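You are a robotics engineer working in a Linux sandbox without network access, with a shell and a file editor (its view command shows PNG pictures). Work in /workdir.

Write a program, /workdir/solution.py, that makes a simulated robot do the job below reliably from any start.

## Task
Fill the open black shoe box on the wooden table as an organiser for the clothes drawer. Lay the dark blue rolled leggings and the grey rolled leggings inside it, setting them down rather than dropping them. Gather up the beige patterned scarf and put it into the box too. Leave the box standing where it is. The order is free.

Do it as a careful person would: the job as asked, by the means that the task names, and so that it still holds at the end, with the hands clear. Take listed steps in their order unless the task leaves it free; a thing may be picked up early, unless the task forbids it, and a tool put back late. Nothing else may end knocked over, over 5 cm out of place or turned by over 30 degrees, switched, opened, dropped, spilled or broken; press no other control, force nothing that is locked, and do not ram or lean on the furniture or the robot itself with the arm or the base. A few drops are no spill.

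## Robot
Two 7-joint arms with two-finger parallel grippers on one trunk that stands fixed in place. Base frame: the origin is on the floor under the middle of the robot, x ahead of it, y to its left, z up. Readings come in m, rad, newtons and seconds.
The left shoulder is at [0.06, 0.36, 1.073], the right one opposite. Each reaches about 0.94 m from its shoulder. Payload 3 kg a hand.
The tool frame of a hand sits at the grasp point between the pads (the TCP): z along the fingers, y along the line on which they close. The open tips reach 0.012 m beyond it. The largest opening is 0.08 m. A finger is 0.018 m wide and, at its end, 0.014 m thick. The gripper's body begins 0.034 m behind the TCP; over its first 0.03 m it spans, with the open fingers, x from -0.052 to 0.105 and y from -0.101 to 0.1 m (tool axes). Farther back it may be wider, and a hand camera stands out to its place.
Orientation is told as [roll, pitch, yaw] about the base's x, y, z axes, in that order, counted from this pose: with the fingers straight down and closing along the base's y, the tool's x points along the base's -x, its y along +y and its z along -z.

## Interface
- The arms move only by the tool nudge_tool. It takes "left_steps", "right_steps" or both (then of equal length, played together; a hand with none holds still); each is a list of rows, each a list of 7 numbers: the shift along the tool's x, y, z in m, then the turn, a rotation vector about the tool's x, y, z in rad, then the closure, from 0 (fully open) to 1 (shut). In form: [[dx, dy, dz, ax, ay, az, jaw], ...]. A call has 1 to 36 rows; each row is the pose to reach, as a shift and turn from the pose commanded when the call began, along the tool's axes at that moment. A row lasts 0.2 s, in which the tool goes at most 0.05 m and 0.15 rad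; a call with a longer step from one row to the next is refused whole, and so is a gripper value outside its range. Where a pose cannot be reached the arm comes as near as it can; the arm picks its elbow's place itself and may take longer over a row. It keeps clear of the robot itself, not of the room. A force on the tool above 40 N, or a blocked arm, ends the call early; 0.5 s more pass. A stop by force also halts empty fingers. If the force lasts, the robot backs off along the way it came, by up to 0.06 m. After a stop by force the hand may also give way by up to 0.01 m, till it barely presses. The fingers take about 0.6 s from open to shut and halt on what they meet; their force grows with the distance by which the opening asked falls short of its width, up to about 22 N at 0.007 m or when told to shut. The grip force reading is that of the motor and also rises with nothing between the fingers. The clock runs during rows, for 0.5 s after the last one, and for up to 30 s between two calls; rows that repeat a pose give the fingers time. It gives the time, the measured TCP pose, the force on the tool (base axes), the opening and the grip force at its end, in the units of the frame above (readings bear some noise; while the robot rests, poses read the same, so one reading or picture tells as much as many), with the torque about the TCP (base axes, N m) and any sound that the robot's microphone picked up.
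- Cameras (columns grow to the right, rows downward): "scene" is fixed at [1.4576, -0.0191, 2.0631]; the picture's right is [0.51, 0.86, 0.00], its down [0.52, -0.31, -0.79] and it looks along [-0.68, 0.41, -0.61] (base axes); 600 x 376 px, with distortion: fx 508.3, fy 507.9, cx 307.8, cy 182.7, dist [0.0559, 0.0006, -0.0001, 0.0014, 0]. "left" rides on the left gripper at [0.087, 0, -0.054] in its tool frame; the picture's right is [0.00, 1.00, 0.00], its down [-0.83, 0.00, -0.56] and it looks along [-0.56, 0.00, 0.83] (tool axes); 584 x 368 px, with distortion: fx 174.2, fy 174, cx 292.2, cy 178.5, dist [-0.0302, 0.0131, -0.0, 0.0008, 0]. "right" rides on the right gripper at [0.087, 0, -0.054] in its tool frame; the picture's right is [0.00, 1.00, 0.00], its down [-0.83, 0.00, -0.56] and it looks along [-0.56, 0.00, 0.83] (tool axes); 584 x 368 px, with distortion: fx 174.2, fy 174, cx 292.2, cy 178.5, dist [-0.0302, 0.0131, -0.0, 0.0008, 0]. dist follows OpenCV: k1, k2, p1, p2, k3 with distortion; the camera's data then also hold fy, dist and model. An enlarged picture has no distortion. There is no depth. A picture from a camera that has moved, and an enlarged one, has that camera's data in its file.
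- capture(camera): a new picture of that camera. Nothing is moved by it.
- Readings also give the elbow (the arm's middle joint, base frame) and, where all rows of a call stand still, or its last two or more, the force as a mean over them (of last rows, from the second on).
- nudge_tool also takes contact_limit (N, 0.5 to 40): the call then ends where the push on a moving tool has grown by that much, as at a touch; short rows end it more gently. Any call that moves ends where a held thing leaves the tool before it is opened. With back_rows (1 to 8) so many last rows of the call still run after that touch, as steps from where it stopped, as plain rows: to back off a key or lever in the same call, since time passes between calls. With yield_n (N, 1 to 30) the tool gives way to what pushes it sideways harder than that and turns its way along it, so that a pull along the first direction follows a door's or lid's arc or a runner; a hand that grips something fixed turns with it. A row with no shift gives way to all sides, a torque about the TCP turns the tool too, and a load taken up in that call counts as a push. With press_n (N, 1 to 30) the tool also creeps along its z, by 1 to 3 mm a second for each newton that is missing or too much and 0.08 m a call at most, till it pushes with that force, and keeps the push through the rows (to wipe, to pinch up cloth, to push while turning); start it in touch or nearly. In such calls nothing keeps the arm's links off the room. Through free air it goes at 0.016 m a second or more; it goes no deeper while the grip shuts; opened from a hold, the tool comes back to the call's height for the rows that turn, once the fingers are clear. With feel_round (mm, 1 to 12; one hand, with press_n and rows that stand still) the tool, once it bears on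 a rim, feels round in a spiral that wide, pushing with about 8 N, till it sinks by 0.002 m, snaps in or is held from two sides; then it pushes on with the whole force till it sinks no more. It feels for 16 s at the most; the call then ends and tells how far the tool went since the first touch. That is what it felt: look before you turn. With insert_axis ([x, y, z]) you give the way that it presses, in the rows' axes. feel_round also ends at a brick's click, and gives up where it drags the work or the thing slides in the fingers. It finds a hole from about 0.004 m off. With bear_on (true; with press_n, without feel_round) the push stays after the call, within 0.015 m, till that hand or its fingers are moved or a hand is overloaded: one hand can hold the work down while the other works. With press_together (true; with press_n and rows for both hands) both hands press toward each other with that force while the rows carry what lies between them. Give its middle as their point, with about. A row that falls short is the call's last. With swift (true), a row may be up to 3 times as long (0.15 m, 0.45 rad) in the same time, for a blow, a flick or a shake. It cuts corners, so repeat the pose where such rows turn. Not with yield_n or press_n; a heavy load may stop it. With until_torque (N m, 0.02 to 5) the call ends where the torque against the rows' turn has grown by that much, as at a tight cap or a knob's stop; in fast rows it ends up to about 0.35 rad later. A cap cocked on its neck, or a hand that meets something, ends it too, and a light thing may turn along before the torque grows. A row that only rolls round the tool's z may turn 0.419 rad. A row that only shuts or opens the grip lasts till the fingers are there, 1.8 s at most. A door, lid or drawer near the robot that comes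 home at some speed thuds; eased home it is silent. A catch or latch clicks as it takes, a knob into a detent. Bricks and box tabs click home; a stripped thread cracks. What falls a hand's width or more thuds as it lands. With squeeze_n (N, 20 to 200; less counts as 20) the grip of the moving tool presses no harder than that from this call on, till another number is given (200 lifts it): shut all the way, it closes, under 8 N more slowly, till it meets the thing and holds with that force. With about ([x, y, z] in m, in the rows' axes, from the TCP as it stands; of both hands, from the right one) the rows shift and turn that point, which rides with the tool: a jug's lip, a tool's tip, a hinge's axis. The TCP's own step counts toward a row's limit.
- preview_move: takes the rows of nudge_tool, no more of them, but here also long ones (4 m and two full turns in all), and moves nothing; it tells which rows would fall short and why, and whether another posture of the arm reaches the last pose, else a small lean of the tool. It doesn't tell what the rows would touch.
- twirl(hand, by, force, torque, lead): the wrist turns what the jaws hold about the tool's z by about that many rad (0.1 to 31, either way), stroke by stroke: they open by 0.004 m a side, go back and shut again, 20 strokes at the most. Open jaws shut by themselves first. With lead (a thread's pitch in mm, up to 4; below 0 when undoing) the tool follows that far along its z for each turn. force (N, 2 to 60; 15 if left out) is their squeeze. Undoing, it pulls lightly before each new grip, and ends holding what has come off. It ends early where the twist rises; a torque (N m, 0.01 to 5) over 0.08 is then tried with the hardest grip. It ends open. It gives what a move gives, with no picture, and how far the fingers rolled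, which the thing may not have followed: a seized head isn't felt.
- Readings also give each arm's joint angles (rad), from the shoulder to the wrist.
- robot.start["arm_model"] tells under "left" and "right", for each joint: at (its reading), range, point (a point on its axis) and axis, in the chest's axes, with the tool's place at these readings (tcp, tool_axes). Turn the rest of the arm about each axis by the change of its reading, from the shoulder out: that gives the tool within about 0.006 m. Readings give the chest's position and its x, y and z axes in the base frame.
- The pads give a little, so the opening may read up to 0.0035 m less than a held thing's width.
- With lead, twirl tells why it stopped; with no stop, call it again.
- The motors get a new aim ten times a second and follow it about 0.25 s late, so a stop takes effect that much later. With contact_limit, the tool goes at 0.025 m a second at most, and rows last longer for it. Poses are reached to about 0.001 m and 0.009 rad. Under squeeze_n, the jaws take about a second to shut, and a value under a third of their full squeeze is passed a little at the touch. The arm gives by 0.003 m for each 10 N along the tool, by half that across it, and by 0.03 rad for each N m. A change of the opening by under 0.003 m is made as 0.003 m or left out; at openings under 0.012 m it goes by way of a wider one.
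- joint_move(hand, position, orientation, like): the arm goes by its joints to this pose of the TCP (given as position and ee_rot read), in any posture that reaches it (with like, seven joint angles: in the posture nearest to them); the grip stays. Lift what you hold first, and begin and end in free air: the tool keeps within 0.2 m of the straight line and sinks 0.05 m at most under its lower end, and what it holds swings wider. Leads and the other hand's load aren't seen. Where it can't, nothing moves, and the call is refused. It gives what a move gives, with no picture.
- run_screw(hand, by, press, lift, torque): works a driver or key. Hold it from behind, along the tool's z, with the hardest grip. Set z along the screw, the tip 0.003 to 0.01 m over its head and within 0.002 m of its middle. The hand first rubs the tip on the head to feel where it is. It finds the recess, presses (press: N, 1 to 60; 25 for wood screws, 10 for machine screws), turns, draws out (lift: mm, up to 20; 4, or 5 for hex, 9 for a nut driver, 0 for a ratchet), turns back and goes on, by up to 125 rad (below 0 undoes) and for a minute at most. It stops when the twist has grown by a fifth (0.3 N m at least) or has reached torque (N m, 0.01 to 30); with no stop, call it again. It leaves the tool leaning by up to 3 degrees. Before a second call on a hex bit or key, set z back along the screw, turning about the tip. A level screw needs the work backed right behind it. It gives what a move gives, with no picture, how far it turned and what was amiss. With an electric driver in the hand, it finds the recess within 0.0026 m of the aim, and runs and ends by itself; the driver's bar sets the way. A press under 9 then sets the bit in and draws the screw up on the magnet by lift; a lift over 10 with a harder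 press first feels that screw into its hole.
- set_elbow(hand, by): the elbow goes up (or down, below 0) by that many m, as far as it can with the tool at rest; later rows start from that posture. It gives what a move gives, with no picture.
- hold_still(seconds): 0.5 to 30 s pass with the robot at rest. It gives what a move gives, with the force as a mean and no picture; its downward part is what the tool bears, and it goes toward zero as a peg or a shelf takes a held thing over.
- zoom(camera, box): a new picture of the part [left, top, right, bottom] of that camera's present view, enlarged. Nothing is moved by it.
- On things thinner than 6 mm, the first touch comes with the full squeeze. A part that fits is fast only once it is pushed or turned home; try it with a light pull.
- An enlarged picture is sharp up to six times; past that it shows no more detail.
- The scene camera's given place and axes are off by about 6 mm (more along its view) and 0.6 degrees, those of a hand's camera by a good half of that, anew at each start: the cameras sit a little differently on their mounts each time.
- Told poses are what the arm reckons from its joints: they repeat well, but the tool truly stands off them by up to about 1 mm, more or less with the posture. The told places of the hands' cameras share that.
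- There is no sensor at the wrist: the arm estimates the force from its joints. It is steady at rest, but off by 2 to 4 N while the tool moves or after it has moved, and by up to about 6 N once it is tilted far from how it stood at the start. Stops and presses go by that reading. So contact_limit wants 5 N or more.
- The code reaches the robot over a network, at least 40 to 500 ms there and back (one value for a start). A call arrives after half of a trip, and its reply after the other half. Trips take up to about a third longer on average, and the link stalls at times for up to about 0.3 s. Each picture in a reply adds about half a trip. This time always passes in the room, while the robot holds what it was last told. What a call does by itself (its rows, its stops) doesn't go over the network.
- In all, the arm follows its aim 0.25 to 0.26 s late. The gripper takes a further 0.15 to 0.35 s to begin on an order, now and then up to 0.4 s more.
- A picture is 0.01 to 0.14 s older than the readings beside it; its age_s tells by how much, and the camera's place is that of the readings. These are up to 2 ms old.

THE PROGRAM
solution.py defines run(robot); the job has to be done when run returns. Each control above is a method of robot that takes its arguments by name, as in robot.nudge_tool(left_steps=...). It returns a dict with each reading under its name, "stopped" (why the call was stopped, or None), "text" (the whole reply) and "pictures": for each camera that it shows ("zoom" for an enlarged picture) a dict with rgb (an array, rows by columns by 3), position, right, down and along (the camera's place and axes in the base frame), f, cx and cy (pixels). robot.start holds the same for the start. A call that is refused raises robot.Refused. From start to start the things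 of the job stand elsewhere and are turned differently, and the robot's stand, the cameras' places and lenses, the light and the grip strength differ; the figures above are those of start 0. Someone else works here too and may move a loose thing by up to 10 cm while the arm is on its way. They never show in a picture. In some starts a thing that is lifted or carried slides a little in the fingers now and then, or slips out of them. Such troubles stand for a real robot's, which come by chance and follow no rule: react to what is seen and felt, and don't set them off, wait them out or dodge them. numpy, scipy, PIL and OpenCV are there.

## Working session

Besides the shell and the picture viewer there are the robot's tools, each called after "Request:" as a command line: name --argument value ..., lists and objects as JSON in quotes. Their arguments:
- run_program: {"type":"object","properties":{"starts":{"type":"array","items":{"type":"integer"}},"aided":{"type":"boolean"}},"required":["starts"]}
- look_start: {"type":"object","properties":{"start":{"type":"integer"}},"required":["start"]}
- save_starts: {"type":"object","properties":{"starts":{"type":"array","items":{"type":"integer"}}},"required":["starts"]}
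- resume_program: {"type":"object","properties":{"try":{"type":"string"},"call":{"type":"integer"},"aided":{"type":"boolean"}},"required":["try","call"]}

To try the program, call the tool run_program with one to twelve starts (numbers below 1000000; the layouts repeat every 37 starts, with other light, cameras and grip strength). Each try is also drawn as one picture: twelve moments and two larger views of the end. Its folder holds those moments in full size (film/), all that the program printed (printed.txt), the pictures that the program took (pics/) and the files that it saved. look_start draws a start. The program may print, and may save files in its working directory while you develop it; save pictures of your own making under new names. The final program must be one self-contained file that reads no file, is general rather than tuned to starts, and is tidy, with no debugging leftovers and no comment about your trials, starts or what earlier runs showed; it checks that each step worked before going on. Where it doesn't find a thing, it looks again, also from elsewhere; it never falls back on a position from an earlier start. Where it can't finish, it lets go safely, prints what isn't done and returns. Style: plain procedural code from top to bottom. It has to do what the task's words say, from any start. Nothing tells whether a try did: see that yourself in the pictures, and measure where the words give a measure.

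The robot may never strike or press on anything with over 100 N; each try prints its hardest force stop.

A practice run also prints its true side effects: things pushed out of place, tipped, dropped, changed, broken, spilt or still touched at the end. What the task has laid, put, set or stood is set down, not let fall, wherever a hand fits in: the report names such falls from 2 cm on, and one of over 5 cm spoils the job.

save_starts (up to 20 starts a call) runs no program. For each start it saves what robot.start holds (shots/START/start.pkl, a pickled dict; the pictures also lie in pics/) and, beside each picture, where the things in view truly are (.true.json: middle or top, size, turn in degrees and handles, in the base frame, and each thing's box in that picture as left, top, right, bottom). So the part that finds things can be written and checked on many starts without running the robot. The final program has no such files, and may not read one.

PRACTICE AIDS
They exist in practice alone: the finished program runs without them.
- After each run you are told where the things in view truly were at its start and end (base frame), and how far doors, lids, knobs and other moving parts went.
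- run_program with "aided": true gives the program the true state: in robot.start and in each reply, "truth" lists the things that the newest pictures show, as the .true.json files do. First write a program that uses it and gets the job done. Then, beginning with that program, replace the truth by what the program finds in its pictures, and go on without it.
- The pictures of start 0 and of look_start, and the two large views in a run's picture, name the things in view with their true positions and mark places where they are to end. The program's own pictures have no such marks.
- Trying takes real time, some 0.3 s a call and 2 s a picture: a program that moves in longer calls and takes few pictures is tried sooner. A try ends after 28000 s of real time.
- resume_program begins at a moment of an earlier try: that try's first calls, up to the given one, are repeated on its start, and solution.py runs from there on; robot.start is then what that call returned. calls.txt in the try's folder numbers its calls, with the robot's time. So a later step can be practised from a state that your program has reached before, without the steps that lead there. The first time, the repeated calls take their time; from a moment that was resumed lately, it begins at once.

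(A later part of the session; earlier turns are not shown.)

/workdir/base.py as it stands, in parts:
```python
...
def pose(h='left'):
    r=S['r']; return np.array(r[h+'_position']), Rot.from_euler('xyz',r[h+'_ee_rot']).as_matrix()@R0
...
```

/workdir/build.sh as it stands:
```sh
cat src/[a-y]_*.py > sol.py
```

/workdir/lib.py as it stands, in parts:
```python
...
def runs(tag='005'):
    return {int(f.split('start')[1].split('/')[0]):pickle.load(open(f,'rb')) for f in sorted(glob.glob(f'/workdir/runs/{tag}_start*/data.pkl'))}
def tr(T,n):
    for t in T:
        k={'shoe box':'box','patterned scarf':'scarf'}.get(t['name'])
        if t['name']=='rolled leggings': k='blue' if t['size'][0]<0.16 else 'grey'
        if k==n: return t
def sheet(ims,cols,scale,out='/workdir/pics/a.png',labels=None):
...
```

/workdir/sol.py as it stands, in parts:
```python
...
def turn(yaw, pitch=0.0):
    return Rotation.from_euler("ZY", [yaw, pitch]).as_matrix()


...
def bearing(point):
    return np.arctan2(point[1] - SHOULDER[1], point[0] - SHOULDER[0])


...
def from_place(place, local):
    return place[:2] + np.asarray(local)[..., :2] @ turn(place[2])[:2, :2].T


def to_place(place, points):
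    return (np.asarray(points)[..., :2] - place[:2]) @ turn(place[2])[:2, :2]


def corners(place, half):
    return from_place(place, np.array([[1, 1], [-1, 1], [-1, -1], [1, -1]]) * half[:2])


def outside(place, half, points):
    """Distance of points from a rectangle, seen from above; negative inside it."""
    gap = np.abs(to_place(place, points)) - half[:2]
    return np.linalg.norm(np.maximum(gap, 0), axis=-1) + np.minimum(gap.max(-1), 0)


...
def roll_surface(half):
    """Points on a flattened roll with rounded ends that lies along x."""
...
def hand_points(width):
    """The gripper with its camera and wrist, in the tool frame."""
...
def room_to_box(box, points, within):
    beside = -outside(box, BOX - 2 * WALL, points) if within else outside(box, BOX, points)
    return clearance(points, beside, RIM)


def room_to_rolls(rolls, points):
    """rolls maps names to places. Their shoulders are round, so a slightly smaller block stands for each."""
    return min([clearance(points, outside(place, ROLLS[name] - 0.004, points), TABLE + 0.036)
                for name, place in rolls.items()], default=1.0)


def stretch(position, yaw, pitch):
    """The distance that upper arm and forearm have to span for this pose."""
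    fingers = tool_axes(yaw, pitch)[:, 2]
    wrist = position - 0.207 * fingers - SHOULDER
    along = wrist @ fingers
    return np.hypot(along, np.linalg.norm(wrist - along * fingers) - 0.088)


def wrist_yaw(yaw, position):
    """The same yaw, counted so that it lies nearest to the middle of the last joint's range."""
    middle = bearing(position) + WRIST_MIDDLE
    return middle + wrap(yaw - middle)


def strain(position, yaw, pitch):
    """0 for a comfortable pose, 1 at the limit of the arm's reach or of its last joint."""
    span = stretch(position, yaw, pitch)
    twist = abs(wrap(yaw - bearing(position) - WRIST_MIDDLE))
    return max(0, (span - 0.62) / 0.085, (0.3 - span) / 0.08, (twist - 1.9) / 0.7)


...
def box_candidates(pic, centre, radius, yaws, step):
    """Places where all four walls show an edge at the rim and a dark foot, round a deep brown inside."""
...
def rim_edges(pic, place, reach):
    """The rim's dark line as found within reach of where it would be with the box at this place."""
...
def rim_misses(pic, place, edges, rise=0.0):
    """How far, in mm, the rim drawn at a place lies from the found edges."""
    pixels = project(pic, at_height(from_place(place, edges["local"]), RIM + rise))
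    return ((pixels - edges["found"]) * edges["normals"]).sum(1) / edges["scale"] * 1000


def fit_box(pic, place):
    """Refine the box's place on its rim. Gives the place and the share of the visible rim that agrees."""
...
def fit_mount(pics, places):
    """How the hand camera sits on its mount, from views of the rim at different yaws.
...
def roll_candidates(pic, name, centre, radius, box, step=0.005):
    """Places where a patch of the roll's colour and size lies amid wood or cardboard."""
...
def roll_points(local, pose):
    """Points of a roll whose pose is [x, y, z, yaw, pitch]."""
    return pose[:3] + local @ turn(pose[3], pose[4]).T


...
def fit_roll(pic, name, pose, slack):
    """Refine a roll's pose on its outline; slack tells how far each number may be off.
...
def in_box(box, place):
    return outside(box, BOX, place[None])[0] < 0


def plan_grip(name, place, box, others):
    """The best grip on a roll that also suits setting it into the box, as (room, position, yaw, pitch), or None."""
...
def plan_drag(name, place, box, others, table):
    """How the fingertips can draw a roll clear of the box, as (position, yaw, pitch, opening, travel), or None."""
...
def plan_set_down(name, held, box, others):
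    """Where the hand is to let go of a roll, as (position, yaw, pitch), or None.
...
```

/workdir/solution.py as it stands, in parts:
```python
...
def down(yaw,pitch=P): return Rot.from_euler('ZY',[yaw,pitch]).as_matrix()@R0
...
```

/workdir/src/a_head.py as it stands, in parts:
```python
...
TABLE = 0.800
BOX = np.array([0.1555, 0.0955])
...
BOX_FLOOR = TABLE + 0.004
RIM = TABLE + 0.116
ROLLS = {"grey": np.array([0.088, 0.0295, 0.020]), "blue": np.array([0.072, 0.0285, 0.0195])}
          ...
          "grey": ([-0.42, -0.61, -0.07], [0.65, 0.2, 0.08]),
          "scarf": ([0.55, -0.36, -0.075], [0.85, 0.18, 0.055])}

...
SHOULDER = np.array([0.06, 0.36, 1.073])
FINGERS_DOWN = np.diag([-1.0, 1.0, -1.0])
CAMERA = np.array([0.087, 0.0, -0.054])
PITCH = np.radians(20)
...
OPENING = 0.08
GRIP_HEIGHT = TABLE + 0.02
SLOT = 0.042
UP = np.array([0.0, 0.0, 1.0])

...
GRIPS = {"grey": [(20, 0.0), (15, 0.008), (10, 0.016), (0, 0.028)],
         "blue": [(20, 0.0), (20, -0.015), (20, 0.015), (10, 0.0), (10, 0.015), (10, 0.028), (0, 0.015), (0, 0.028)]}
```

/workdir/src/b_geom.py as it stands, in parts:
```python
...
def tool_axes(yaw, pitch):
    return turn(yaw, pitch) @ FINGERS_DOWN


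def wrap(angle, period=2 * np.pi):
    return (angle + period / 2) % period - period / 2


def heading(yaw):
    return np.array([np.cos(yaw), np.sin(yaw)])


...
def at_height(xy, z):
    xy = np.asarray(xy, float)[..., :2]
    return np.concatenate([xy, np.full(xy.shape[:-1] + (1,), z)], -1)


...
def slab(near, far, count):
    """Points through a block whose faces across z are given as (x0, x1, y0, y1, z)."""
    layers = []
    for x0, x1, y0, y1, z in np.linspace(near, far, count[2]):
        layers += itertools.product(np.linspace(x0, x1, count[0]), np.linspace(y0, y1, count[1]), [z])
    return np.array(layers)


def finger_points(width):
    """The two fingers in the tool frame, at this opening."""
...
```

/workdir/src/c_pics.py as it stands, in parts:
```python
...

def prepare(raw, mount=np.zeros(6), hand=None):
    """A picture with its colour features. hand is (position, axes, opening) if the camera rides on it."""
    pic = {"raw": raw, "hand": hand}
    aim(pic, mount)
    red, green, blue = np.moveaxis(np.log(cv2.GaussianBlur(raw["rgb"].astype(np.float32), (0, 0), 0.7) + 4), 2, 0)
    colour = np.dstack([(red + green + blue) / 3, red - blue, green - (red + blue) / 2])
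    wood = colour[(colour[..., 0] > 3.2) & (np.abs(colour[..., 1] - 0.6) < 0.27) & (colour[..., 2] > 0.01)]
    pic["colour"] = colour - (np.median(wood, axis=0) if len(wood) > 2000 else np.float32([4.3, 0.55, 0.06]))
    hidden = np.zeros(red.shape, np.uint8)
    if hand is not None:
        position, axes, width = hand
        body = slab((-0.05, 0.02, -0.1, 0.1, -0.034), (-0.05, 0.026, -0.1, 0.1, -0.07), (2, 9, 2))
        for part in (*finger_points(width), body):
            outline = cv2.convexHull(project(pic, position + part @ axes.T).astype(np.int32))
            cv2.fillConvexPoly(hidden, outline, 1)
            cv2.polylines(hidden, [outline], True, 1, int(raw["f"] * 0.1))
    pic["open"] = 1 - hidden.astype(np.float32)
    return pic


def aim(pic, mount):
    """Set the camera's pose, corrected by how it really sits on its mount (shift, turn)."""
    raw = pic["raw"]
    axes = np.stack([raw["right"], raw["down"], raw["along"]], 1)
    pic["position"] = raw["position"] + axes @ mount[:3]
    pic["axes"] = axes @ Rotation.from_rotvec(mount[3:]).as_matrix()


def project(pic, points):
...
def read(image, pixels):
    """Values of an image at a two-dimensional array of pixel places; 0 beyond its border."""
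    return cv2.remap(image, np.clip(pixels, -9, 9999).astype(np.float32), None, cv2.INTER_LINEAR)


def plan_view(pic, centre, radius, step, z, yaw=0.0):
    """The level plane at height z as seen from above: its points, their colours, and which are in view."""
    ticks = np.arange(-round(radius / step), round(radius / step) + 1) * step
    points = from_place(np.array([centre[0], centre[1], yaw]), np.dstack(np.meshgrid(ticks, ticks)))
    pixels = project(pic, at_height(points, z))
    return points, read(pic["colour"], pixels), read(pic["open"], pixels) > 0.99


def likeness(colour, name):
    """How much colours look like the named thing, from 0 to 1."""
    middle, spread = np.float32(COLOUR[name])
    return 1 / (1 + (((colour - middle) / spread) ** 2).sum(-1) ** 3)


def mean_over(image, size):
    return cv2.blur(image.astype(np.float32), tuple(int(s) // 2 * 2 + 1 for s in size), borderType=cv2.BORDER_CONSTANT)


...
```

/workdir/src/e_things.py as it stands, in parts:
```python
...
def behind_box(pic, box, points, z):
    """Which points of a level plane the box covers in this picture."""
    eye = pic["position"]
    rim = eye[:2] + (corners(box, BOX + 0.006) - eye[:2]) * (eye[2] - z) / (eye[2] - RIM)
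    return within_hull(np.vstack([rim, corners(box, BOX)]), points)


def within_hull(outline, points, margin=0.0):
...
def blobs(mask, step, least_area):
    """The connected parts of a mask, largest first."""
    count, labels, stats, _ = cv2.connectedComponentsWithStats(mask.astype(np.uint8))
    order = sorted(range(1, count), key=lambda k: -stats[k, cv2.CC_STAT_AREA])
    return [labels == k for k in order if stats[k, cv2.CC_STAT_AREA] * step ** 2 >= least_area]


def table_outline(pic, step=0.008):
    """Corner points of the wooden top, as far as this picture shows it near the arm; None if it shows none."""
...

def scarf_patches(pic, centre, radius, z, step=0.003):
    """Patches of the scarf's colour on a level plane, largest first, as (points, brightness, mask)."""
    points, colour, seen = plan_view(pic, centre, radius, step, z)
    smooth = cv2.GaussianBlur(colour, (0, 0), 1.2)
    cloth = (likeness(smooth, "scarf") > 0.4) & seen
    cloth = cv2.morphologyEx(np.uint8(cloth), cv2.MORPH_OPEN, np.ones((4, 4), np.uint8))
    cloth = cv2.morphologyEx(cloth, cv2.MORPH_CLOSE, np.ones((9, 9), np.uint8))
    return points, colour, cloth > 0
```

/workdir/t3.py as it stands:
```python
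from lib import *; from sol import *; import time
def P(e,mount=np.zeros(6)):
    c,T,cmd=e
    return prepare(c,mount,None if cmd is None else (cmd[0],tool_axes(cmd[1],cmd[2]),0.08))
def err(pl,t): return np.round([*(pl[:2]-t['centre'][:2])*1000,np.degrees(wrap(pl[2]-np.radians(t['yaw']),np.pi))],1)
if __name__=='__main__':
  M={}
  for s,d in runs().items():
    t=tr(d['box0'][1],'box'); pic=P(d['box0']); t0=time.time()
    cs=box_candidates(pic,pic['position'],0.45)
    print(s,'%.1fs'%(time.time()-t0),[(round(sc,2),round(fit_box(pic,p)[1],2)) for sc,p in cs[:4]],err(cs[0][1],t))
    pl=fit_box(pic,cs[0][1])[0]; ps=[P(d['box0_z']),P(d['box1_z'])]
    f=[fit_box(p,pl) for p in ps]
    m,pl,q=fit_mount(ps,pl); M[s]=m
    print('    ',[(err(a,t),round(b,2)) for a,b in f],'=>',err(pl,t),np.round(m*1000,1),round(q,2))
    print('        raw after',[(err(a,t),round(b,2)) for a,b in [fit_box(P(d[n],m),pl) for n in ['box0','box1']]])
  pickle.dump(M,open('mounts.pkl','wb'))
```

```bash
cd /workdir && python - <<'E'
s=open('src/a_head.py').read()
s=s.replace("(10, 0.0), (10, 0.015), (10, 0.028), (0, 0.015), (0, 0.028)","(10, 0.007), (10, 0.028), (0, 0.022)")
open('src/a_head.py','w').write(s)
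s=open('src/c_pics.py').read()
a=s.index("    hidden = np.zeros(red.shape"); b=s.index("def aim(")
s=s[:a]+'''    pic["open"] = np.ones(red.shape, np.float32)
    return pic


def hide(pic, points, border):
    """Mark the part of a picture that a convex thing in front of the camera covers."""
    outline = cv2.convexHull(np.clip(project(pic, points), -9999, 9999).astype(np.int32))
    cv2.fillConvexPoly(pic["open"], outline, 0)
    cv2.polylines(pic["open"], [outline], True, 0, int(pic["raw"]["f"] * border))


def hide_hand(pic, position, axes, width):
    body = slab((-0.05, 0.02, -0.1, 0.1, -0.034), (-0.05, 0.026, -0.1, 0.1, -0.07), (2, 9, 2))
    for part in (*finger_points(width), body):
        hide(pic, position + part @ axes.T, 0.1)


'''+s[b:]
s=s.replace('''def prepare(raw, mount=np.zeros(6), hand=None):
    """A picture with its colour features. hand is (position, axes, opening) if the camera rides on it."""
    pic = {"raw": raw, "hand": hand}''','''def prepare(raw, mount=np.zeros(6)):
    """A picture with its colour features and its camera's pose."""
    pic = {"raw": raw}''')
open('src/c_pics.py','w').write(s)
s=open('src/e_things.py').read()
s=s[:s.index("def scarf_patches")]+'''def cloth_mask(pic, centre, radius, z, step):
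    """A level plane's points, their brightness and which of them show the scarf's colour."""
    points, colour, seen = plan_view(pic, centre, radius, step, z)
    cloth = (likeness(cv2.GaussianBlur(colour, (0, 0), 1.2), "scarf") > 0.4) & seen
    cloth = cv2.morphologyEx(np.uint8(cloth), cv2.MORPH_OPEN, np.ones((4, 4), np.uint8))
    cloth = cv2.morphologyEx(cloth, cv2.MORPH_CLOSE, np.ones((9, 9), np.uint8))
    return points, colour[..., 0], cloth > 0


def scarf_on_table(pic, centre, radius, box, table, step=0.003):
    """The scarf outside the box: its middle with the yaw of its main fold, and its points; or None."""
    points, bright, cloth = cloth_mask(pic, centre, radius, TABLE + 0.012, step)
    parts = blobs(cloth & within_hull(table, points) & ~behind_box(pic, box, points, TABLE + 0.012), step, 0.003)
    if not parts:
        return None
    inner = mean_over(parts[0], (13, 13)) > 0.99
    plain = cv2.GaussianBlur(cv2.morphologyEx(bright, cv2.MORPH_CLOSE, np.ones((3, 3), np.uint8)), (0, 0), 2.0)
    slope_y, slope_x = np.gradient(plain)
    fold = np.angle(((slope_x + 1j * slope_y)[inner] ** 2).sum()) / 2 + np.pi / 2
    return np.append(points[parts[0]].mean(0), fold), points[parts[0]]
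'''
open('src/e_things.py','w').write(s)
s=open('t3.py').read()
s=s.replace("    return prepare(c,mount,None if cmd is None else (cmd[0],tool_axes(cmd[1],cmd[2]),0.08))","    pic=prepare(c,mount)\n    if cmd is not None: hide_hand(pic,cmd[0],tool_axes(cmd[1],cmd[2]),0.08)\n    return pic")
open('t3.py','w').write(s)
E
sh build.sh; cat > t8.py <<'E'
from t3 import *
R=runs(); M=pickle.load(open('mounts.pkl','rb')); ims=[];lab=[]
def plc(t): return np.array([*t['centre'][:2],np.radians(t['yaw'])])
for s,d in R.items():
    T=d['scene'][1]; box=plc(tr(T,'box')); t=tr(T,'scarf'); tb=table_outline(P(d['box0'],M[s])); o=[]
    for n in ['box0','scarf']:
        pic=P(d[n],M[s]); pl,pts=scarf_on_table(pic,np.array([0.35,0.75]),0.6,box,tb)
        o+=[np.round((pl[:2]-t['centre'][:2])*1000),round(np.degrees(wrap(pl[2],np.pi))),round(len(pts)*9e-6,3)]
    print(s,*o)
    pv=plan_view(pic,pl,0.22,0.002,0.812)[0]; im=read(pic['raw']['rgb'],project(pic,at_height(pv,0.812))).copy()
    cv2.line(im,tuple(int(x) for x in 110-40*heading(pl[2])),tuple(int(x) for x in 110+40*heading(pl[2])),(255,0,0),1); ims.append(im); lab.append(s)
sheet(ims,6,1.3,labels=lab)
E
python t8.py
```

```text
41 [10.  2.] -52 0.057 [9. 2.] -53 0.058
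48 [1. 6.] -54 0.058 [4. 5.] -54 0.059
49 [4. 0.] -54 0.058 [ 5. -0.] -55 0.06
50 [4. 5.] -53 0.061 [3. 3.] -53 0.062
52 [4. 5.] -52 0.06 [4. 3.] -53 0.06
56 [4. 3.] -53 0.062 [3. 1.] -53 0.06
57 [4. 1.] -52 0.06 [4. 3.] -52 0.06
59 [2. 0.] -52 0.061 [3. 0.] -53 0.06
62 [ 3. -0.] -51 0.061 [ 12. -28.] -43 0.044
65 [5. 8.] -53 0.059 [5. 5.] -53 0.059
70 [4. 3.] -52 0.06 [3. 3.] -52 0.061
74 [5. 5.] -53 0.062 [6. 4.] -54 0.062
```

View /workdir/pics/a.png

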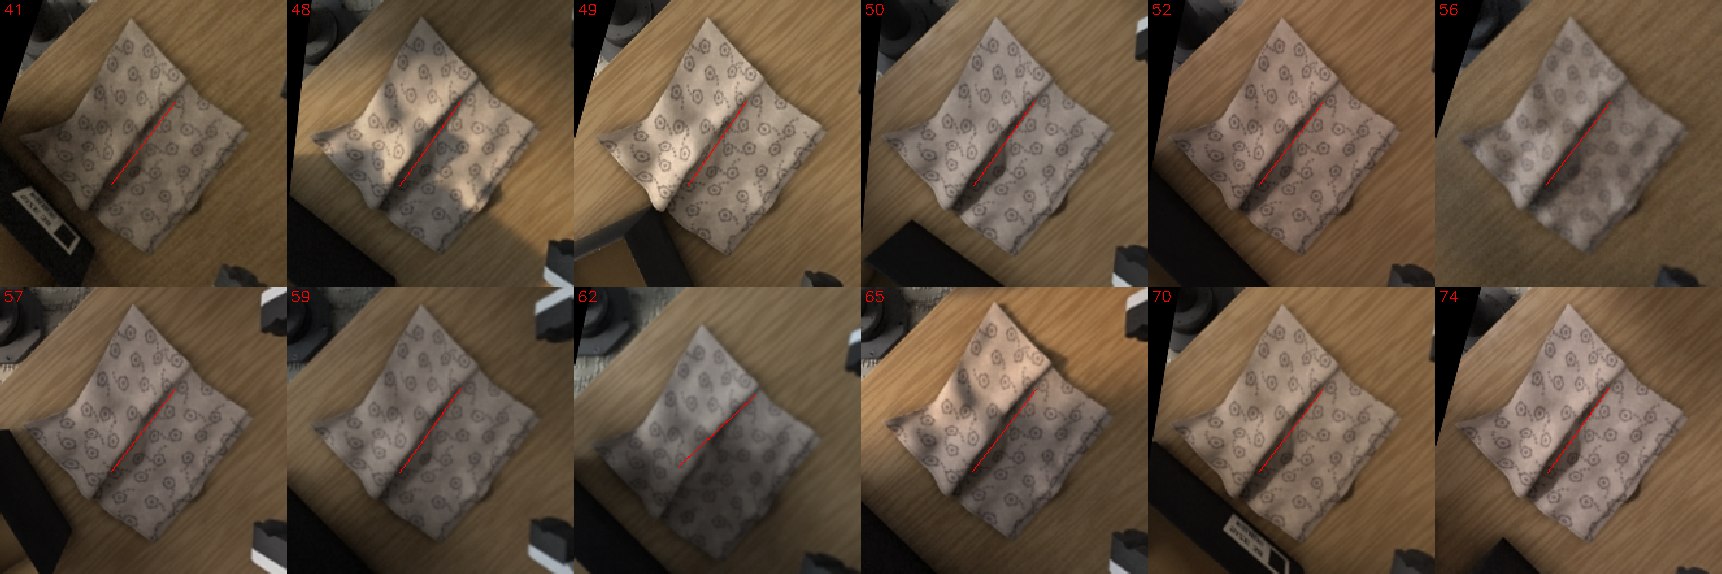

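```bash
cd /workdir && sed -i 's/"scarf": (\[0.55, -0.36, -0.075\], \[0.85, 0.18, 0.055\])/"scarf": ([0.3, -0.36, -0.075], [1.25, 0.18, 0.055])/' src/a_head.py && sh build.sh && python t8.py && python - <<'E'
import pickle
r=pickle.load(open('/workdir/runs/004_start0/r0_3.pkl','rb')); print(r.keys()); print(r['text'][:600])
E
grep -n "stopped in" runs/004_start0/printed.txt | head -3 | cut -c1-700; head -5 runs/004_start0/calls.txt | cut -c1-300
```

```text
41 [5. 3.] -53 0.06 [5. 2.] -53 0.06
48 [1. 6.] -54 0.059 [4. 5.] -54 0.06
49 [4. 2.] -54 0.06 [5. 1.] -55 0.061
50 [4. 6.] -53 0.062 [2. 3.] -53 0.062
52 [3. 5.] -52 0.061 [3. 4.] -53 0.061
56 [4. 4.] -53 0.063 [3. 2.] -53 0.061
57 [4. 1.] -52 0.061 [3. 3.] -53 0.061
59 [1. 1.] -52 0.062 [3. 1.] -53 0.061
62 [2. 2.] -51 0.062 [4. 1.] -44 0.06
65 [5. 9.] -53 0.06 [6. 6.] -53 0.06
70 [3. 4.] -52 0.061 [2. 6.] -52 0.063
74 [4. 5.] -53 0.063 [6. 4.] -54 0.063
dict_keys(['stopped', 'text', 'taken', 'truth', 'pictures'])
taken
17:go [0.2993 0.8947 0.815 ] -> [0.3, 0.8949, 0.8285] [-0.003, 0.349, 0.782] [1.1, 0.3, -2.1] 0.0485 19.8 stopped in row 4 (left hand): the force on the tool changed by as much as was asked; the commanded pose now lies on the row's line, as far along as the tool got 25.0 []
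38:stopped in row 4 (left hand): the force on the tool changed by as much as was asked; the commanded pose now lies on the row's line, as far along as the tool got
65:go [0.3587 0.8353 0.815 ] -> [0.3576, 0.8352, 0.8242] [0.0, 0.353, 0.784] [0.1, -0.3, 1.2] 0.0463 22.0 stopped in row 4 (left hand): the force on the tool changed by as much as was asked; the commanded pose now lies on the row's line, as far along as the tool got 57.7 []
1 2.8 s nudge_tool
2 3.2 s capture
3 5.6 s nudge_tool
4 6.1 s capture
5 9.0 s nudge_tool
```

```bash
cd /workdir && cat > src/g_move.py <<'E'


# ---------------------------------------------------------------- moving and looking

def note(job, reply):
    """Take over the left hand's readings."""
    job["position"] = np.array(reply["left_position"])
    job["axes"] = Rotation.from_euler("xyz", reply["left_ee_rot"]).as_matrix() @ FINGERS_DOWN
    job["pitch"] = reply["left_ee_rot"][1]
    job["yaw"] += wrap(reply["left_ee_rot"][2] - job["yaw"])
    job["width"] = reply["left_gripper_width"]


def move(job, position, yaw=None, pitch=None, pace=0.045, **options):
    """Go straight to a pose, easing in and out, at most pace metres a row. Tells whether the hand got there."""
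    goal = np.array([*position, job["yaw"] if yaw is None else yaw, job["pitch"] if pitch is None else pitch])
    change = goal - [*job["position"], job["yaw"], job["pitch"]]
    steps = max(np.linalg.norm(change[:3]) / pace, np.linalg.norm(change[3:]) / (3 * pace))
    legs = int(max(steps / 32, abs(change[3]) / 2.8)) + 1
    count = int(steps / legs) + 3
    speeds = np.minimum(np.minimum(np.arange(count, 0, -1), np.arange(1, count + 1)), 3)
    for left in range(legs, 0, -1):
        start = np.array([*job["position"], job["yaw"], job["pitch"]])
        poses = start + np.outer(np.cumsum(speeds) / speeds.sum(), (goal - start) / left)
        rows = [[*((pose[:3] - start[:3]) @ job["axes"]),
                 *Rotation.from_matrix(job["axes"].T @ tool_axes(*pose[3:])).as_rotvec(), job["jaw"]] for pose in poses]
        reply = job["robot"].nudge_tool(left_steps=np.array(rows).tolist(), **options)
        job["yaw"] = poses[-1, 3]
        note(job, reply)
        if reply["stopped"] or np.linalg.norm(job["position"] - poses[-1, :3]) > 0.01 or abs(job["yaw"] - poses[-1, 3]) > 0.06:
            return False
    return True


def rise(job, height, pace=0.045):
    return job["position"][2] >= height or move(job, at_height(job["position"], height), pace=pace)


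def set_opening(job, width):
    job["jaw"] = 1 - width / OPENING
    note(job, job["robot"].nudge_tool(left_steps=[[0.0] * 6 + [job["jaw"]]] * 2))


def within_reach(position, yaw, pitch):
    """The nearest position that the arm reaches with ease, towards or away from the shoulder."""
    position = position.copy()
    while stretch(position, yaw, pitch) > 0.685:
        position[:2] -= 0.01 * heading(bearing(position))
    while np.linalg.norm(position[:2] - SHOULDER[:2]) < 0.3:
        position[:2] += 0.01 * heading(bearing(position))
    return position


def view_from(job, spot, height, yaw):
    """Bring the camera over a spot. A held roll hides the picture's middle, so then it goes beside the spot."""
    yaw = wrist_yaw(yaw, spot)
    beside = [0.0, 0.0 if job["held"] is None else 0.24, 0.0]
    position = at_height(spot, height) - tool_axes(yaw, PITCH) @ (CAMERA + beside)
    rise(job, HOVER - 0.02)
    move(job, within_reach(position, yaw, PITCH), yaw, PITCH)


def own_picture(job, raw):
    pic = prepare(raw, job["mount"])
    hide_hand(pic, job["position"], job["axes"], job["width"])
    return pic


def look(job):
    return own_picture(job, job["robot"].capture(camera="left")["pictures"]["left"])


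def enlarge(job, wide, points):
    """An enlarged picture of the part of a wide one that holds these points."""
    size = np.array(wide["raw"]["rgb"].shape[1::-1])
    pixels = project(wide, points)
    low = np.clip(pixels.min(0), 0, size - 40)
    high = np.clip(pixels.max(0), low + 40, size)
    return own_picture(job, job["robot"].zoom(camera="left", box=[*low.tolist(), *high.tolist()])["pictures"]["zoom"])


def without(pic, points):
    """A copy of a picture in which the thing with these points is masked."""
    pic = dict(pic, open=pic["open"].copy())
    hide(pic, points, 0.05)
    return pic


def without_load(job, pic):
    return pic if job["held"] is None else without(pic, job["position"] + held_surface(job) @ job["axes"].T)


# ---------------------------------------------------------------- keeping track of the things

def lookouts():
    """Spots spread over the arm's reach on its own side."""
    return [SHOULDER[:2] + 0.55 * heading(angle) for angle in np.radians([60, 90, 30])]


def measure_box(job, wide, spot):
    """Find the box near a spot and measure it in an enlarged picture. Gives that picture, or None."""
    wide = without_load(job, wide)
    if job["box"] is not None:
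        close = without_load(job, enlarge(job, wide, at_height(corners(job["box"], BOX + 0.04), RIM)))
        place, agreement = fit_box(close, job["box"])
        if agreement > 0.8:
            job["box"] = place
            return close
    for _, rough in box_candidates(wide, spot, 0.35, np.radians(np.arange(0, 180, 3)), 0.004):
        close = without_load(job, enlarge(job, wide, at_height(corners(rough, BOX + 0.04), RIM)))
        for _, fine in box_candidates(close, rough, 0.05, rough[2] + np.radians(np.arange(-8, 9)), 0.0015)[:1]:
            place, agreement = fit_box(close, fine)
            if agreement > 0.72:
                job["box"] = place
                return close
    return None


def survey(job, height=1.36, turned=0.0):
    """Look down on the box and measure it. Gives the wide and the enlarged picture."""
    spots = [job["box"] if job["box"] is not None else box_hint(job)] + lookouts()
    for _ in range(6):
        spot = spots.pop(0)
        view_from(job, spot, height, bearing(spot) + turned)
        wide = look(job)
        close = measure_box(job, wide, spot)
        if close is not None and np.linalg.norm(job["box"][:2] - spot[:2]) < 0.1:
            return wide, close
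        spots.insert(0 if close is not None else len(spots), job["box"] if close is not None else spot)
    raise LookupError("the box cannot be found")


def box_hint(job):
    """Where the fixed camera shows something like the box."""
    scene = prepare(job["robot"].capture(camera="scene")["pictures"]["scene"])
    found = box_candidates(scene, lookouts()[0], 0.45, np.radians(np.arange(0, 180, 3)), 0.004)
    return found[0][1] if found else lookouts()[0]


def calibrate(job):
    """Learn how the hand camera sits on its mount, from two views of the box."""
    for _ in range(3):
        pics, places = [], []
        for height, turned in ((1.24, -1.6), (1.36, 0.0)):
            pics.append(survey(job, height, turned)[1])
            places.append(job["box"])
        places[1][2] = places[0][2] + wrap(places[1][2] - places[0][2], np.pi)
        mount, place, miss = fit_mount(pics, places)
        if miss < 0.6 and np.abs(mount[:3]).max() < 0.015 and np.abs(mount[3:]).max() < 0.025:
            job["mount"], job["box"] = mount, place
            return


def box_stands(job, pic):
    """Whether as much of the rim as this picture shows is still where it was."""
    edges = rim_edges(pic, job["box"], 0.005)
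    return edges["visible"] < 20 or (np.abs(rim_misses(pic, job["box"], edges)) < 4).sum() > 0.6 * edges["visible"]


def measure_roll(job, pic, name, rough):
    """The place of a roll that lies near a rough one, or None."""
    inside = in_box(job["box"], rough)
    if not inside:
        pic = without(pic, at_height(corners(job["box"], BOX), RIM))
    start = [*rough[:2], (BOX_FLOOR if inside else TABLE) + ROLLS[name][2], rough[2], 0.0]
    pose, agreement = fit_roll(pic, name, start, np.array([0.03, 0.03, 0.001, 0.3, 0.01]))
    return pose[[0, 1, 3]] if agreement > 0.65 else None


def sight_roll(job, wide, name):
    """The place of a roll anywhere on the table in this view, or None."""
    for _, rough in roll_candidates(wide, name, wide["position"], 0.75, job["box"]):
        if within_hull(job["table"], rough, -0.06):
            close = enlarge(job, wide, at_height(corners(rough, ROLLS[name] + 0.045), GRIP_HEIGHT))
            place = measure_roll(job, close, name, rough)
            if place is not None:
                return place
    return None


def learn_table(job, wide):
    outline = table_outline(wide)
    known = [part for part in (job["table"], outline, corners(job["box"], BOX / 2)) if part is not None]
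    job["table"] = cv2.convexHull(np.float32(np.vstack(known)))[:, 0]


def take_stock(job):
    """Look where the box and the rolls are now, from elsewhere too if a roll does not show."""
    wide, close = survey(job)
    learn_table(job, wide)
    job["rolls"] = {}
    for name in ROLLS:
        for _, rough in roll_candidates(close, name, job["box"], 0.16, job["box"]):
            if outside(job["box"], BOX, rough) < -0.015:
                place = measure_roll(job, close, name, rough)
                job["rolls"][name] = rough if place is None else place
                break
    for spot in [None] + lookouts():
        missing = [name for name in ROLLS if name not in job["rolls"]]
        if missing and spot is not None:
            view_from(job, spot, 1.25, bearing(spot) - 1.6)
            wide = look(job)
            learn_table(job, wide)
        for name in missing:
            place = sight_roll(job, wide, name)
            if place is not None:
                job["rolls"][name] = place


def held_pose(job):
    """The held roll's pose in the base frame."""
    return np.concatenate([job["position"] + job["axes"] @ job["held"][:3], job["held"][3:] + [job["yaw"], job["pitch"]]])


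def held_surface(job):
    """The held roll's surface in the tool frame."""
    return (roll_points(roll_surface(ROLLS[job["load"]]), held_pose(job)) - job["position"]) @ job["axes"]


def measure_held(job, pic):
    """Update how the roll sits in the fingers, where it may have slid or swung. Tells whether it was seen."""
    expected, fits = held_pose(job), []
    for slid, swung in ((0, 0), (0.022, 0), (-0.022, 0), (0, 0.35), (0, -0.35), (0.045, 0), (-0.045, 0)):
        start = expected + [*(turn(*expected[3:])[:, 0] * slid), 0, swung]
        fits.append(fit_roll(pic, job["load"], start, np.array([0.01, 0.01, 0.01, 0.02, 0.2])))
        if fits[-1][1] > 0.93:
            break
    pose, agreement = max(fits, key=lambda fit: fit[1])
    if agreement > 0.6:
        job["held"] = np.concatenate([(pose[:3] - job["position"]) @ job["axes"], pose[3:] - [job["yaw"], job["pitch"]]])
    return agreement > 0.6
E
cat > src/h_rolls.py <<'E'


# ---------------------------------------------------------------- the rolls

def other_rolls(job, name):
    return {other: place for other, place in job["rolls"].items() if other != name}


def approach_roll(job, name):
    """Hover over a roll till a new picture confirms its place and the box's. Tells whether one did."""
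    for _ in range(4):
        place = job["rolls"][name]
        grip = plan_grip(name, place, job["box"], other_rolls(job, name))
        if grip is None:
            view_from(job, place, 1.08, min(place[2], place[2] + np.pi, key=lambda yaw: strain(at_height(place, 1.0), yaw, PITCH)))
        elif not (rise(job, HOVER - 0.02) and move(job, at_height(grip[1], HOVER), *grip[2:])):
            return False
        pic = look(job)
        found = [measure_roll(job, pic, name, rough) for rough in
                 [place] + [rough for _, rough in roll_candidates(pic, name, place, 0.16, job["box"])[:1]]]
        found = [each for each in found if each is not None]
        if not found or not box_stands(job, pic):
            return False
        job["rolls"][name] = found[-1]
        if np.linalg.norm(found[-1][:2] - place[:2]) < 0.012 and abs(wrap(found[-1][2] - place[2], np.pi)) < 0.15:
            return True
    return False


def drag_roll(job, name):
    """Draw a roll away from the box with the fingertips, so that the hand fits round it."""
    plan = plan_drag(name, job["rolls"][name], job["box"], other_rolls(job, name), job["table"])
    if plan is None:
        return False
    position, yaw, pitch, width, travel = plan
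    way = at_height(-heading(yaw), 0)
    set_opening(job, width)
    if move(job, at_height(position, HOVER), yaw, pitch) and move(job, at_height(position, RIM + 0.02), yaw, pitch):
        move(job, position, yaw, pitch, contact_limit=TOUCH)
        if job["position"][2] < TABLE + 0.056:
            move(job, job["position"] + travel * way, yaw, pitch, contact_limit=15)
            move(job, job["position"] - 0.006 * way + 0.01 * UP, yaw, pitch)
            job["rolls"][name] = job["rolls"][name] + (travel - 0.008) * way
    rise(job, HOVER)
    set_opening(job, OPENING)
    return True


def holds_roll(job):
    return job["held"] is not None and job["width"] > 0.03


def let_go(job, width=OPENING):
    """Open the fingers, draw them straight up and open them fully."""
    job["held"] = job["load"] = None
    set_opening(job, width)
    rise(job, HOVER)
    job["jaw"] = 0.0


def pick_roll(job, name):
    """Take a roll from where it lies. Tells whether it is in the hand, lifted above the rim."""
    for _ in range(4):
        if not approach_roll(job, name):
            return False
        place = job["rolls"][name]
        grip = plan_grip(name, place, job["box"], other_rolls(job, name))
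        if grip is not None or in_box(job["box"], place) or not drag_roll(job, name):
            break
    if grip is None:
        return False
    _, position, yaw, pitch = grip
    if not (move(job, at_height(position, HOVER), yaw, pitch) and move(job, at_height(position, RIM + 0.02), yaw, pitch)):
        return False
    move(job, position, yaw, pitch, contact_limit=TOUCH)
    if job["position"][2] < position[2] + 0.008:
        set_opening(job, 0.0)
        job["load"], job["origin"] = name, (position, yaw, pitch)
        job["held"] = np.array([*((at_height(place, position[2]) - position) @ job["axes"]), 0.0, -pitch])
        if holds_roll(job) and measure_held(job, look(job)) and plan_place(job) is not None:
            rise(job, HOVER, CARRY_PACE)
    if holds_roll(job) and job["position"][2] > HOVER - 0.01:
        return True
    let_go(job)
    return False


def plan_place(job):
    inside = {name: place for name, place in other_rolls(job, job["load"]).items() if in_box(job["box"], place)}
    return plan_set_down(job["load"], held_surface(job), job["box"], inside)


def lowest_point(job):
    return (job["position"] + held_surface(job) @ job["axes"].T)[:, 2].min()


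def put_back(job):
    """Set the held roll down where it was taken."""
    position, yaw, pitch = job["origin"]
    move(job, at_height(position, job["position"][2]), yaw, pitch, CARRY_PACE)
    move(job, position, yaw, pitch, contact_limit=TOUCH)
    let_go(job)


def set_down_roll(job):
    """Carry the held roll over the box and lower it till it rests there. Tells whether it was laid down."""
    for _ in range(7):
        plan = plan_place(job) if holds_roll(job) else None
        if plan is None:
            break
        position, yaw, pitch = plan
        above = position + (RIM + 0.025 - BOX_FLOOR) * UP
        if np.linalg.norm(above[:2] - job["position"][:2]) > 0.012 or abs(yaw - job["yaw"]) > 0.1 or job["position"][2] > above[2] + 0.03:
            rise(job, above[2] - 0.003, CARRY_PACE)
            if move(job, above, yaw, pitch, CARRY_PACE) and holds_roll(job):
                check_over_box(job)
            continue
        if move(job, above, yaw, pitch, CARRY_PACE):
            move(job, position - 0.008 * UP, yaw, pitch, contact_limit=TOUCH)
        if not holds_roll(job):
            break
        measure_held(job, look(job))
        if lowest_point(job) < BOX_FLOOR + 0.012 or rests_on_roll(job):
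            let_go(job, OPENING - 0.012)
            return True
        move(job, above, yaw, pitch, CARRY_PACE)
        check_over_box(job)
    if holds_roll(job):
        put_back(job)
    else:
        let_go(job)
    return False


def rests_on_roll(job):
    points = job["position"] + held_surface(job) @ job["axes"].T
    middle = points.mean(0)
    return room_to_rolls(other_rolls(job, job["load"]), np.vstack([points, (points + middle) / 2, middle - 0.02 * UP])) < 0.01


def check_over_box(job):
    """Measure the held roll and the rim below it in one picture."""
    pic = look(job)
    measure_held(job, pic)
    place, agreement = fit_box(without_load(job, pic), job["box"])
    before = job["box"]
    if agreement > 0.7:
        job["box"] = place
    else:
        survey(job, 1.25)
    for name, roll in other_rolls(job, job["load"]).items():
        if in_box(before, roll):
            job["rolls"][name] = np.append(from_place(job["box"], to_place(before, roll)),
                                           roll[2] + job["box"][2] - before[2])


def lay_rolls(job):
    """Lay both rolls into the box, the one with more room round it first. Gives the names of those not in it."""
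    laid, tries = set(), dict.fromkeys(ROLLS, 0)
    while True:
        take_stock(job)
        inside = {name for name, place in job["rolls"].items() if in_box(job["box"], place)}
        grips = {name: plan_grip(name, place, job["box"], other_rolls(job, name)) for name, place in job["rolls"].items()}
        to_do = [name for name in job["rolls"] if tries[name] < 6
                 and (name not in inside or name not in laid and grips[name] is not None)]
        if not to_do:
            return [name for name in ROLLS if name not in inside]
        name = min(to_do, key=lambda each: (each not in inside, grips[each] is None, tries[each] // 2))
        tries[name] += 1
        laid.discard(name)
        if pick_roll(job, name) and set_down_roll(job):
            laid.add(name)
E
cat > src/i_scarf.py <<'E'


# ---------------------------------------------------------------- the scarf

def plan_pinch(job, place):
    """A pose for pinching the scarf across its fold, as (position, yaw, pitch), or None."""
    hand = hand_points(OPENING)
    best, best_score = None, -np.inf
    away = (place[:2] - job["box"][:2]) / np.linalg.norm(place[:2] - job["box"][:2])
    for skew, pitch, shift in itertools.product(np.radians(np.arange(-180, 180, 15)), np.radians([0, 15]), (0, 0.02, 0.04, 0.06)):
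        position = at_height(place[:2] + shift * away, TABLE + 0.014)
        yaw = wrist_yaw(place[2] + skew, place)
        effort = strain(position, yaw, pitch)
        score = -abs(wrap(skew, np.pi)) - pitch - 25 * shift - 0.3 * effort - 0.01 * abs(yaw - job["yaw"])
        if score > best_score and effort < 1 and room_to_box(job["box"], position + hand @ tool_axes(yaw, pitch).T, False) > 0.008:
            best, best_score = (position, yaw, pitch), score
    return best


def pick_scarf(job, place):
    """Pinch the scarf in its middle and lift it. Tells whether it hangs from the hand."""
    for _ in range(4):
        plan = plan_pinch(job, place)
        if plan is None or not move(job, at_height(plan[0], 1.03), plan[1], PITCH):
            return False
        pic = look(job)
        found = scarf_on_table(pic, place, 0.32, job["box"], job["table"])
        if found is None or not box_stands(job, pic):
            return False
        settled = np.linalg.norm(found[0][:2] - place[:2]) < 0.025
        place = np.append(found[0][:2], place[2] if settled else found[0][2])
        if settled:
            break
    plan = plan_pinch(job, place)
    if plan is None:
        return False
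    position, yaw, pitch = plan
    if move(job, at_height(position, RIM + 0.02), yaw, pitch):
        move(job, position - 0.004 * UP, yaw, pitch, contact_limit=TOUCH)
        if job["position"][2] < TABLE + 0.035:
            set_opening(job, 0.0)
            job["load"] = "scarf"
            if job["width"] > 0.001 and rise(job, 1.2, CARRY_PACE) and job["width"] > 0.001:
                return True
    let_go(job)
    return False


def put_in_scarf(job):
    """Lower the hanging scarf into the box, its wide side along the box, and let go of it low down."""
    box = job["box"]
    above = at_height(box, 1.2)
    yaw = min((wrist_yaw(box[2] + flip, box) for flip in (0, np.pi)),
              key=lambda yaw: strain(above, yaw, 0) + 0.05 * abs(yaw - job["yaw"]))
    if move(job, within_reach(above, yaw, 0.0), yaw, 0.0, CARRY_PACE) and move(job, at_height(box, 0.95), yaw, 0.0, 0.02):
        move(job, at_height(box, RIM - 0.028), yaw, 0.0, contact_limit=TOUCH)
    let_go(job)


def stow_scarf(job):
    """Gather the scarf into the box. Tells whether all of it is in there."""
    for _ in range(4):
        wide, close = survey(job)
        found = scarf_on_table(wide, wide["position"], 0.7, job["box"], job["table"])
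        if found is None:
            return True
        if pick_scarf(job, found[0]):
            put_in_scarf(job)
    return False


# ---------------------------------------------------------------- the job

def run(robot):
    job = {"robot": robot, "jaw": 0.0, "mount": np.zeros(6), "box": None, "table": None,
           "rolls": {}, "load": None, "held": None,
           "yaw": wrist_yaw(robot.start["left_ee_rot"][2], robot.start["left_position"])}
    note(job, robot.start)
    calibrate(job)
    left = lay_rolls(job)
    print("left", left, "scarf", stow_scarf(job))
E
python - <<'E'
s=open('/workdir/src/a_head.py').read()
s=s.replace('''SLOT = 0.042
''','''HOVER = RIM + 0.05
SLOT = 0.042
CARRY_PACE = 0.03
TOUCH = 7
''')
open('/workdir/src/a_head.py','w').write(s)
E
cat > src/z_debug.py <<'E'


# ================================================================ DEBUG (not in the final file)
import pickle as _pk, traceback as _tb, time as _time
_LOG=open('log.txt','w'); _REC=[]; _ST={'n':0,'clock':0,'truth':None,'job':None,'last':{}}
def _f(x):
    if isinstance(x,dict): return '{pic}' if 'raw' in x else '{'+' '.join(f'{k}:{_f(v)}' for k,v in x.items())+'}'
    if isinstance(x,(list,tuple)): return '('+' '.join(_f(v) for v in x)+')'
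    if isinstance(x,np.ndarray): return '['+' '.join('%.3f'%v for v in x)+']' if x.ndim==1 else f'<{x.shape}>'
    if isinstance(x,(float,np.floating)): return '%.3f'%x
    return str(x)
def _say(*a): print(f"#{_ST['n']} t{_ST['clock']}",*a,file=_LOG,flush=True)
def _key(t): return {'shoe box':'box','patterned scarf':'scarf'}.get(t['name']) or (('blue' if t['size'][0]<0.16 else 'grey') if 'legg' in t['name'] else t['name'])
class _Robot:
    def __init__(s,r): s.r=r; s.start=r.start; s.Refused=r.Refused
    def __getattr__(s,name):
        def call(**kw):
            o=getattr(s.r,name)(**kw); _ST['n']+=1; _ST['clock']=o.get('clock',_ST['clock']); j=_ST['job'] or {}
            if 'left_position' in o:
                _say('   ',name,{k:v for k,v in kw.items() if 'steps' not in k} or '',o['left_position'],o['left_ee_rot'],'w',o['left_gripper_width'],'g',o['left_grasp_force'],'F',o['left_wrist_force'],'q7',o['left_joint angles'][6],o['stopped'] or '',*[f'{k}={v}' for k,v in o.items() if 'sound' in k or 'short' in k or 'heard' in k])
            if o.get('pictures'):
                _REC.append({'n':_ST['n'],'raw':list(o['pictures'].values())[0],'cam':kw.get('camera'),'kind':name,'truth':o.get('truth'),'job':{k:(dict(v) if isinstance(v,dict) else v) for k,v in j.items() if k!='robot'}})
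            for t in o.get('truth') or []:
                k=_key(t); v=np.array([*t['centre'],np.radians(t.get('yaw',0))*0.1,np.radians(t.get('tilt',0))*0.1])
                if k not in _ST['last'] or np.abs(v-_ST['last'][k][0]).max()>0.0025:
                    _say('      TRUE',k,t['centre'],t.get('yaw',''),t.get('tilt',''),t.get('foot_top_z',t.get('top_z'))); _ST['last'][k]=(v,t)
            return o
        return call
def _wrap(name,pre=False):
    f=globals()[name]
    def g(*a,**k):
        if a and isinstance(a[0],dict) and 'robot' in a[0]: _ST['job']=a[0]
        if pre: _say('>>',name,*[x for x in a if isinstance(x,str)])
        o=f(*a,**k); j=_ST['job'] or {}
        extra={'take_stock':'rolls','measure_held':'held','survey':'box','check_over_box':'box','calibrate':'mount'}.get(name)
        _say('  ',name,*[x for x in a if isinstance(x,str)],'->',_f(o),_f(j.get(extra)) if extra else '',_f(held_pose(j)) if name=='measure_held' else '')
        return o
    globals()[name]=g
for _n in ['fit_box','fit_mount','fit_roll','roll_candidates','box_candidates','plan_drag','plan_set_down','box_stands','measure_held','survey','check_over_box','calibrate','take_stock','scarf_on_table','plan_pinch','approach_roll']: _wrap(_n)
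for _n in ['pick_roll','set_down_roll','drag_roll','put_back','pick_scarf','put_in_scarf']: _wrap(_n,True)
_run=run
def run(robot):
    try: _run(_Robot(robot))
    except Exception: _tb.print_exc(); _say(_tb.format_exc())
    finally: _pk.dump(_REC,open('rec.pkl','wb'))
E
sh build.sh; cat sol.py src/z_debug.py > solution.py; python -c "import sol"
```

```text
(no output)
```

```bash
cd /workdir && cat > t9.py <<'E'
from t3 import *
def jobof(raw,w):
    A=np.stack([raw['right'],raw['down'],raw['along']],1); C=np.array([[0,1,0],[-0.829,0,-0.559],[-0.559,0,0.829]]).T
    ax=A@C.T; ax=Rotation.from_matrix(ax).as_matrix(); e=Rotation.from_matrix(ax@FINGERS_DOWN).as_euler('xyz')
    return dict(position=raw['position']-ax@CAMERA,axes=ax,yaw=e[2],pitch=e[1],width=w,mount=np.zeros(6),box=np.array([0.329,0.865,np.radians(135)]),held=None)
for k,n in enumerate(['grey','blue']):
    for i in range(5):
        r=pickle.load(open(f'runs/004_start0/r{k}_{i}.pkl','rb')); raw=r['pictures']['left']; t=tr(r['truth'],n); job=jobof(raw,0.08 if i<2 else 0.048); pic=own_picture(job,raw); t0=time.time()
        if i==0:
            p=np.array([*t['centre'][:2],np.radians(t['yaw'])]); c=roll_candidates(pic,n,p,0.16,job['box']); print(n,c,err(measure_roll(job,pic,n,c[0][1]),t),box_stands(job,pic)); continue
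        job['load']=n
        for d in (0,0.02,-0.03):
            job['held']=np.array([d*0.94,0,d*0.34,0,-PITCH]); ok=measure_held(job,pic); hp=held_pose(job)
            print(n,i,ok,np.round((hp[:3]-t['centre'])*1000,1),np.round(np.degrees(hp[4]),1),t['tilt'],np.round(job['held'][:3]*1000,1),round(fit_roll(pic,n,hp,np.array([0.01,0.01,0.01,0.02,0.2]))[1],2),'%.1f'%(time.time()-t0))
        if i==3:
            pl,q=fit_box(without_load(job,pic),job['box']); print('   box',err(pl,tr(r['truth'],'box')),q)
E
python t9.py
```

```text
grey [(1.0127238763703241, array([-0.01666987,  1.1055    ,  2.61799388])), (0.5296371999714109, array([-0.01416987,  1.10616987,  2.0943951 ])), (0.43264859563774544, array([-0.021,  1.113,  0.   ]))] [ 1.8  3.2 -0.5] True
grey 1 True [2.4 3.9 4.8] -0.4 0 [ 1.3  4.4 -6.3] 1.0 0.0
grey 1 True [2.4 3.9 4.7] -0.4 0 [ 1.3  4.4 -6.2] 1.0 0.1
grey 1 True [2.4 3.9 4.7] -0.3 0 [ 1.3  4.4 -6.2] 1.0 0.2
grey 2 True [-2.1  6.9 -9. ] -1.0 2 [1.4 5.5 8.8] 1.0 0.1
grey 2 True [-2.1  6.9 -8.7] -1.2 2 [1.5 5.4 8.6] 1.0 0.1
grey 2 True [-2.1  6.9 -8.8] -1.1 2 [1.5 5.4 8.6] 1.0 0.2
grey 3 True [-7.3 -0.3 -5.9] -2.0 1 [2.  5.7 6. ] 1.0 0.0
grey 3 True [-7.2 -0.4 -6.2] -1.7 1 [1.9 5.6 6.3] 1.0 0.1
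grey 3 True [-7.3 -0.3 -6.1] -1.8 1 [2.  5.7 6.2] 1.0 0.2
   box [-2.9  2.4 -0.3] 1.0
grey 4 True [-6.5  0.7 -5.4] -1.5 2 [1.6 5.8 5.3] 1.0 0.0
grey 4 True [-6.5  0.7 -5.3] -1.5 2 [1.6 5.8 5.2] 1.0 0.1
grey 4 True [-6.5  0.7 -5.6] -1.3 2 [1.5 5.8 5.4] 1.0 0.2
blue [(0.9656249161292649, array([0.196     , 0.704     , 1.57079633])), (0.6930730368743162, array([0.19416987, 0.69716987, 1.04719755])), (0.5720861364832128, array([0.19666987, 0.6965    , 2.0943951 ]))] [-3.6  1.2 -0.4] True
blue 1 True [-4.4  0.1  4.9] -1.4 0 [ 3.1  5.2 -4.4] 1.0 0.1
blue 1 True [-4.4  0.1  4.8] -1.3 0 [ 3.   5.2 -4.3] 1.0 0.1
blue 1 True [-4.6  0.2  5.4] -1.9 0 [ 3.2  5.4 -5. ] 1.0 0.2
blue 2 True [-6.6 -1.  -8.2] -4.4 1 [0.2 7.5 8.4] 1.0 0.0
blue 2 True [-6.5 -1.  -8. ] -4.5 1 [0.3 7.5 8.2] 1.0 0.1
blue 2 True [-6.6 -1.  -8.2] -4.4 1 [0.2 7.5 8.4] 1.0 0.2
blue 3 True [-5.9  3.  -7.3] -2.3 1 [0.8 7.6 8.2] 1.0 0.0
blue 3 True [-5.9  3.  -7.2] -2.3 1 [0.8 7.6 8.2] 1.0 0.1
blue 3 True [-5.9  3.  -7.3] -2.2 1 [0.8 7.6 8.2] 1.0 0.2
   box [-3.2  3.2 -0.3] 1.0
blue 4 True [-5.8  3.6 -5.6] -4.3 0 [0.7 7.5 6.1] 1.0 0.0
blue 4 True [-5.8  3.5 -5.8] -4.1 0 [0.7 7.4 6.2] 1.0 0.1
blue 4 True [-5.8  3.5 -5.8] -4.1 0 [0.6 7.4 6.2] 1.0 0.2
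```

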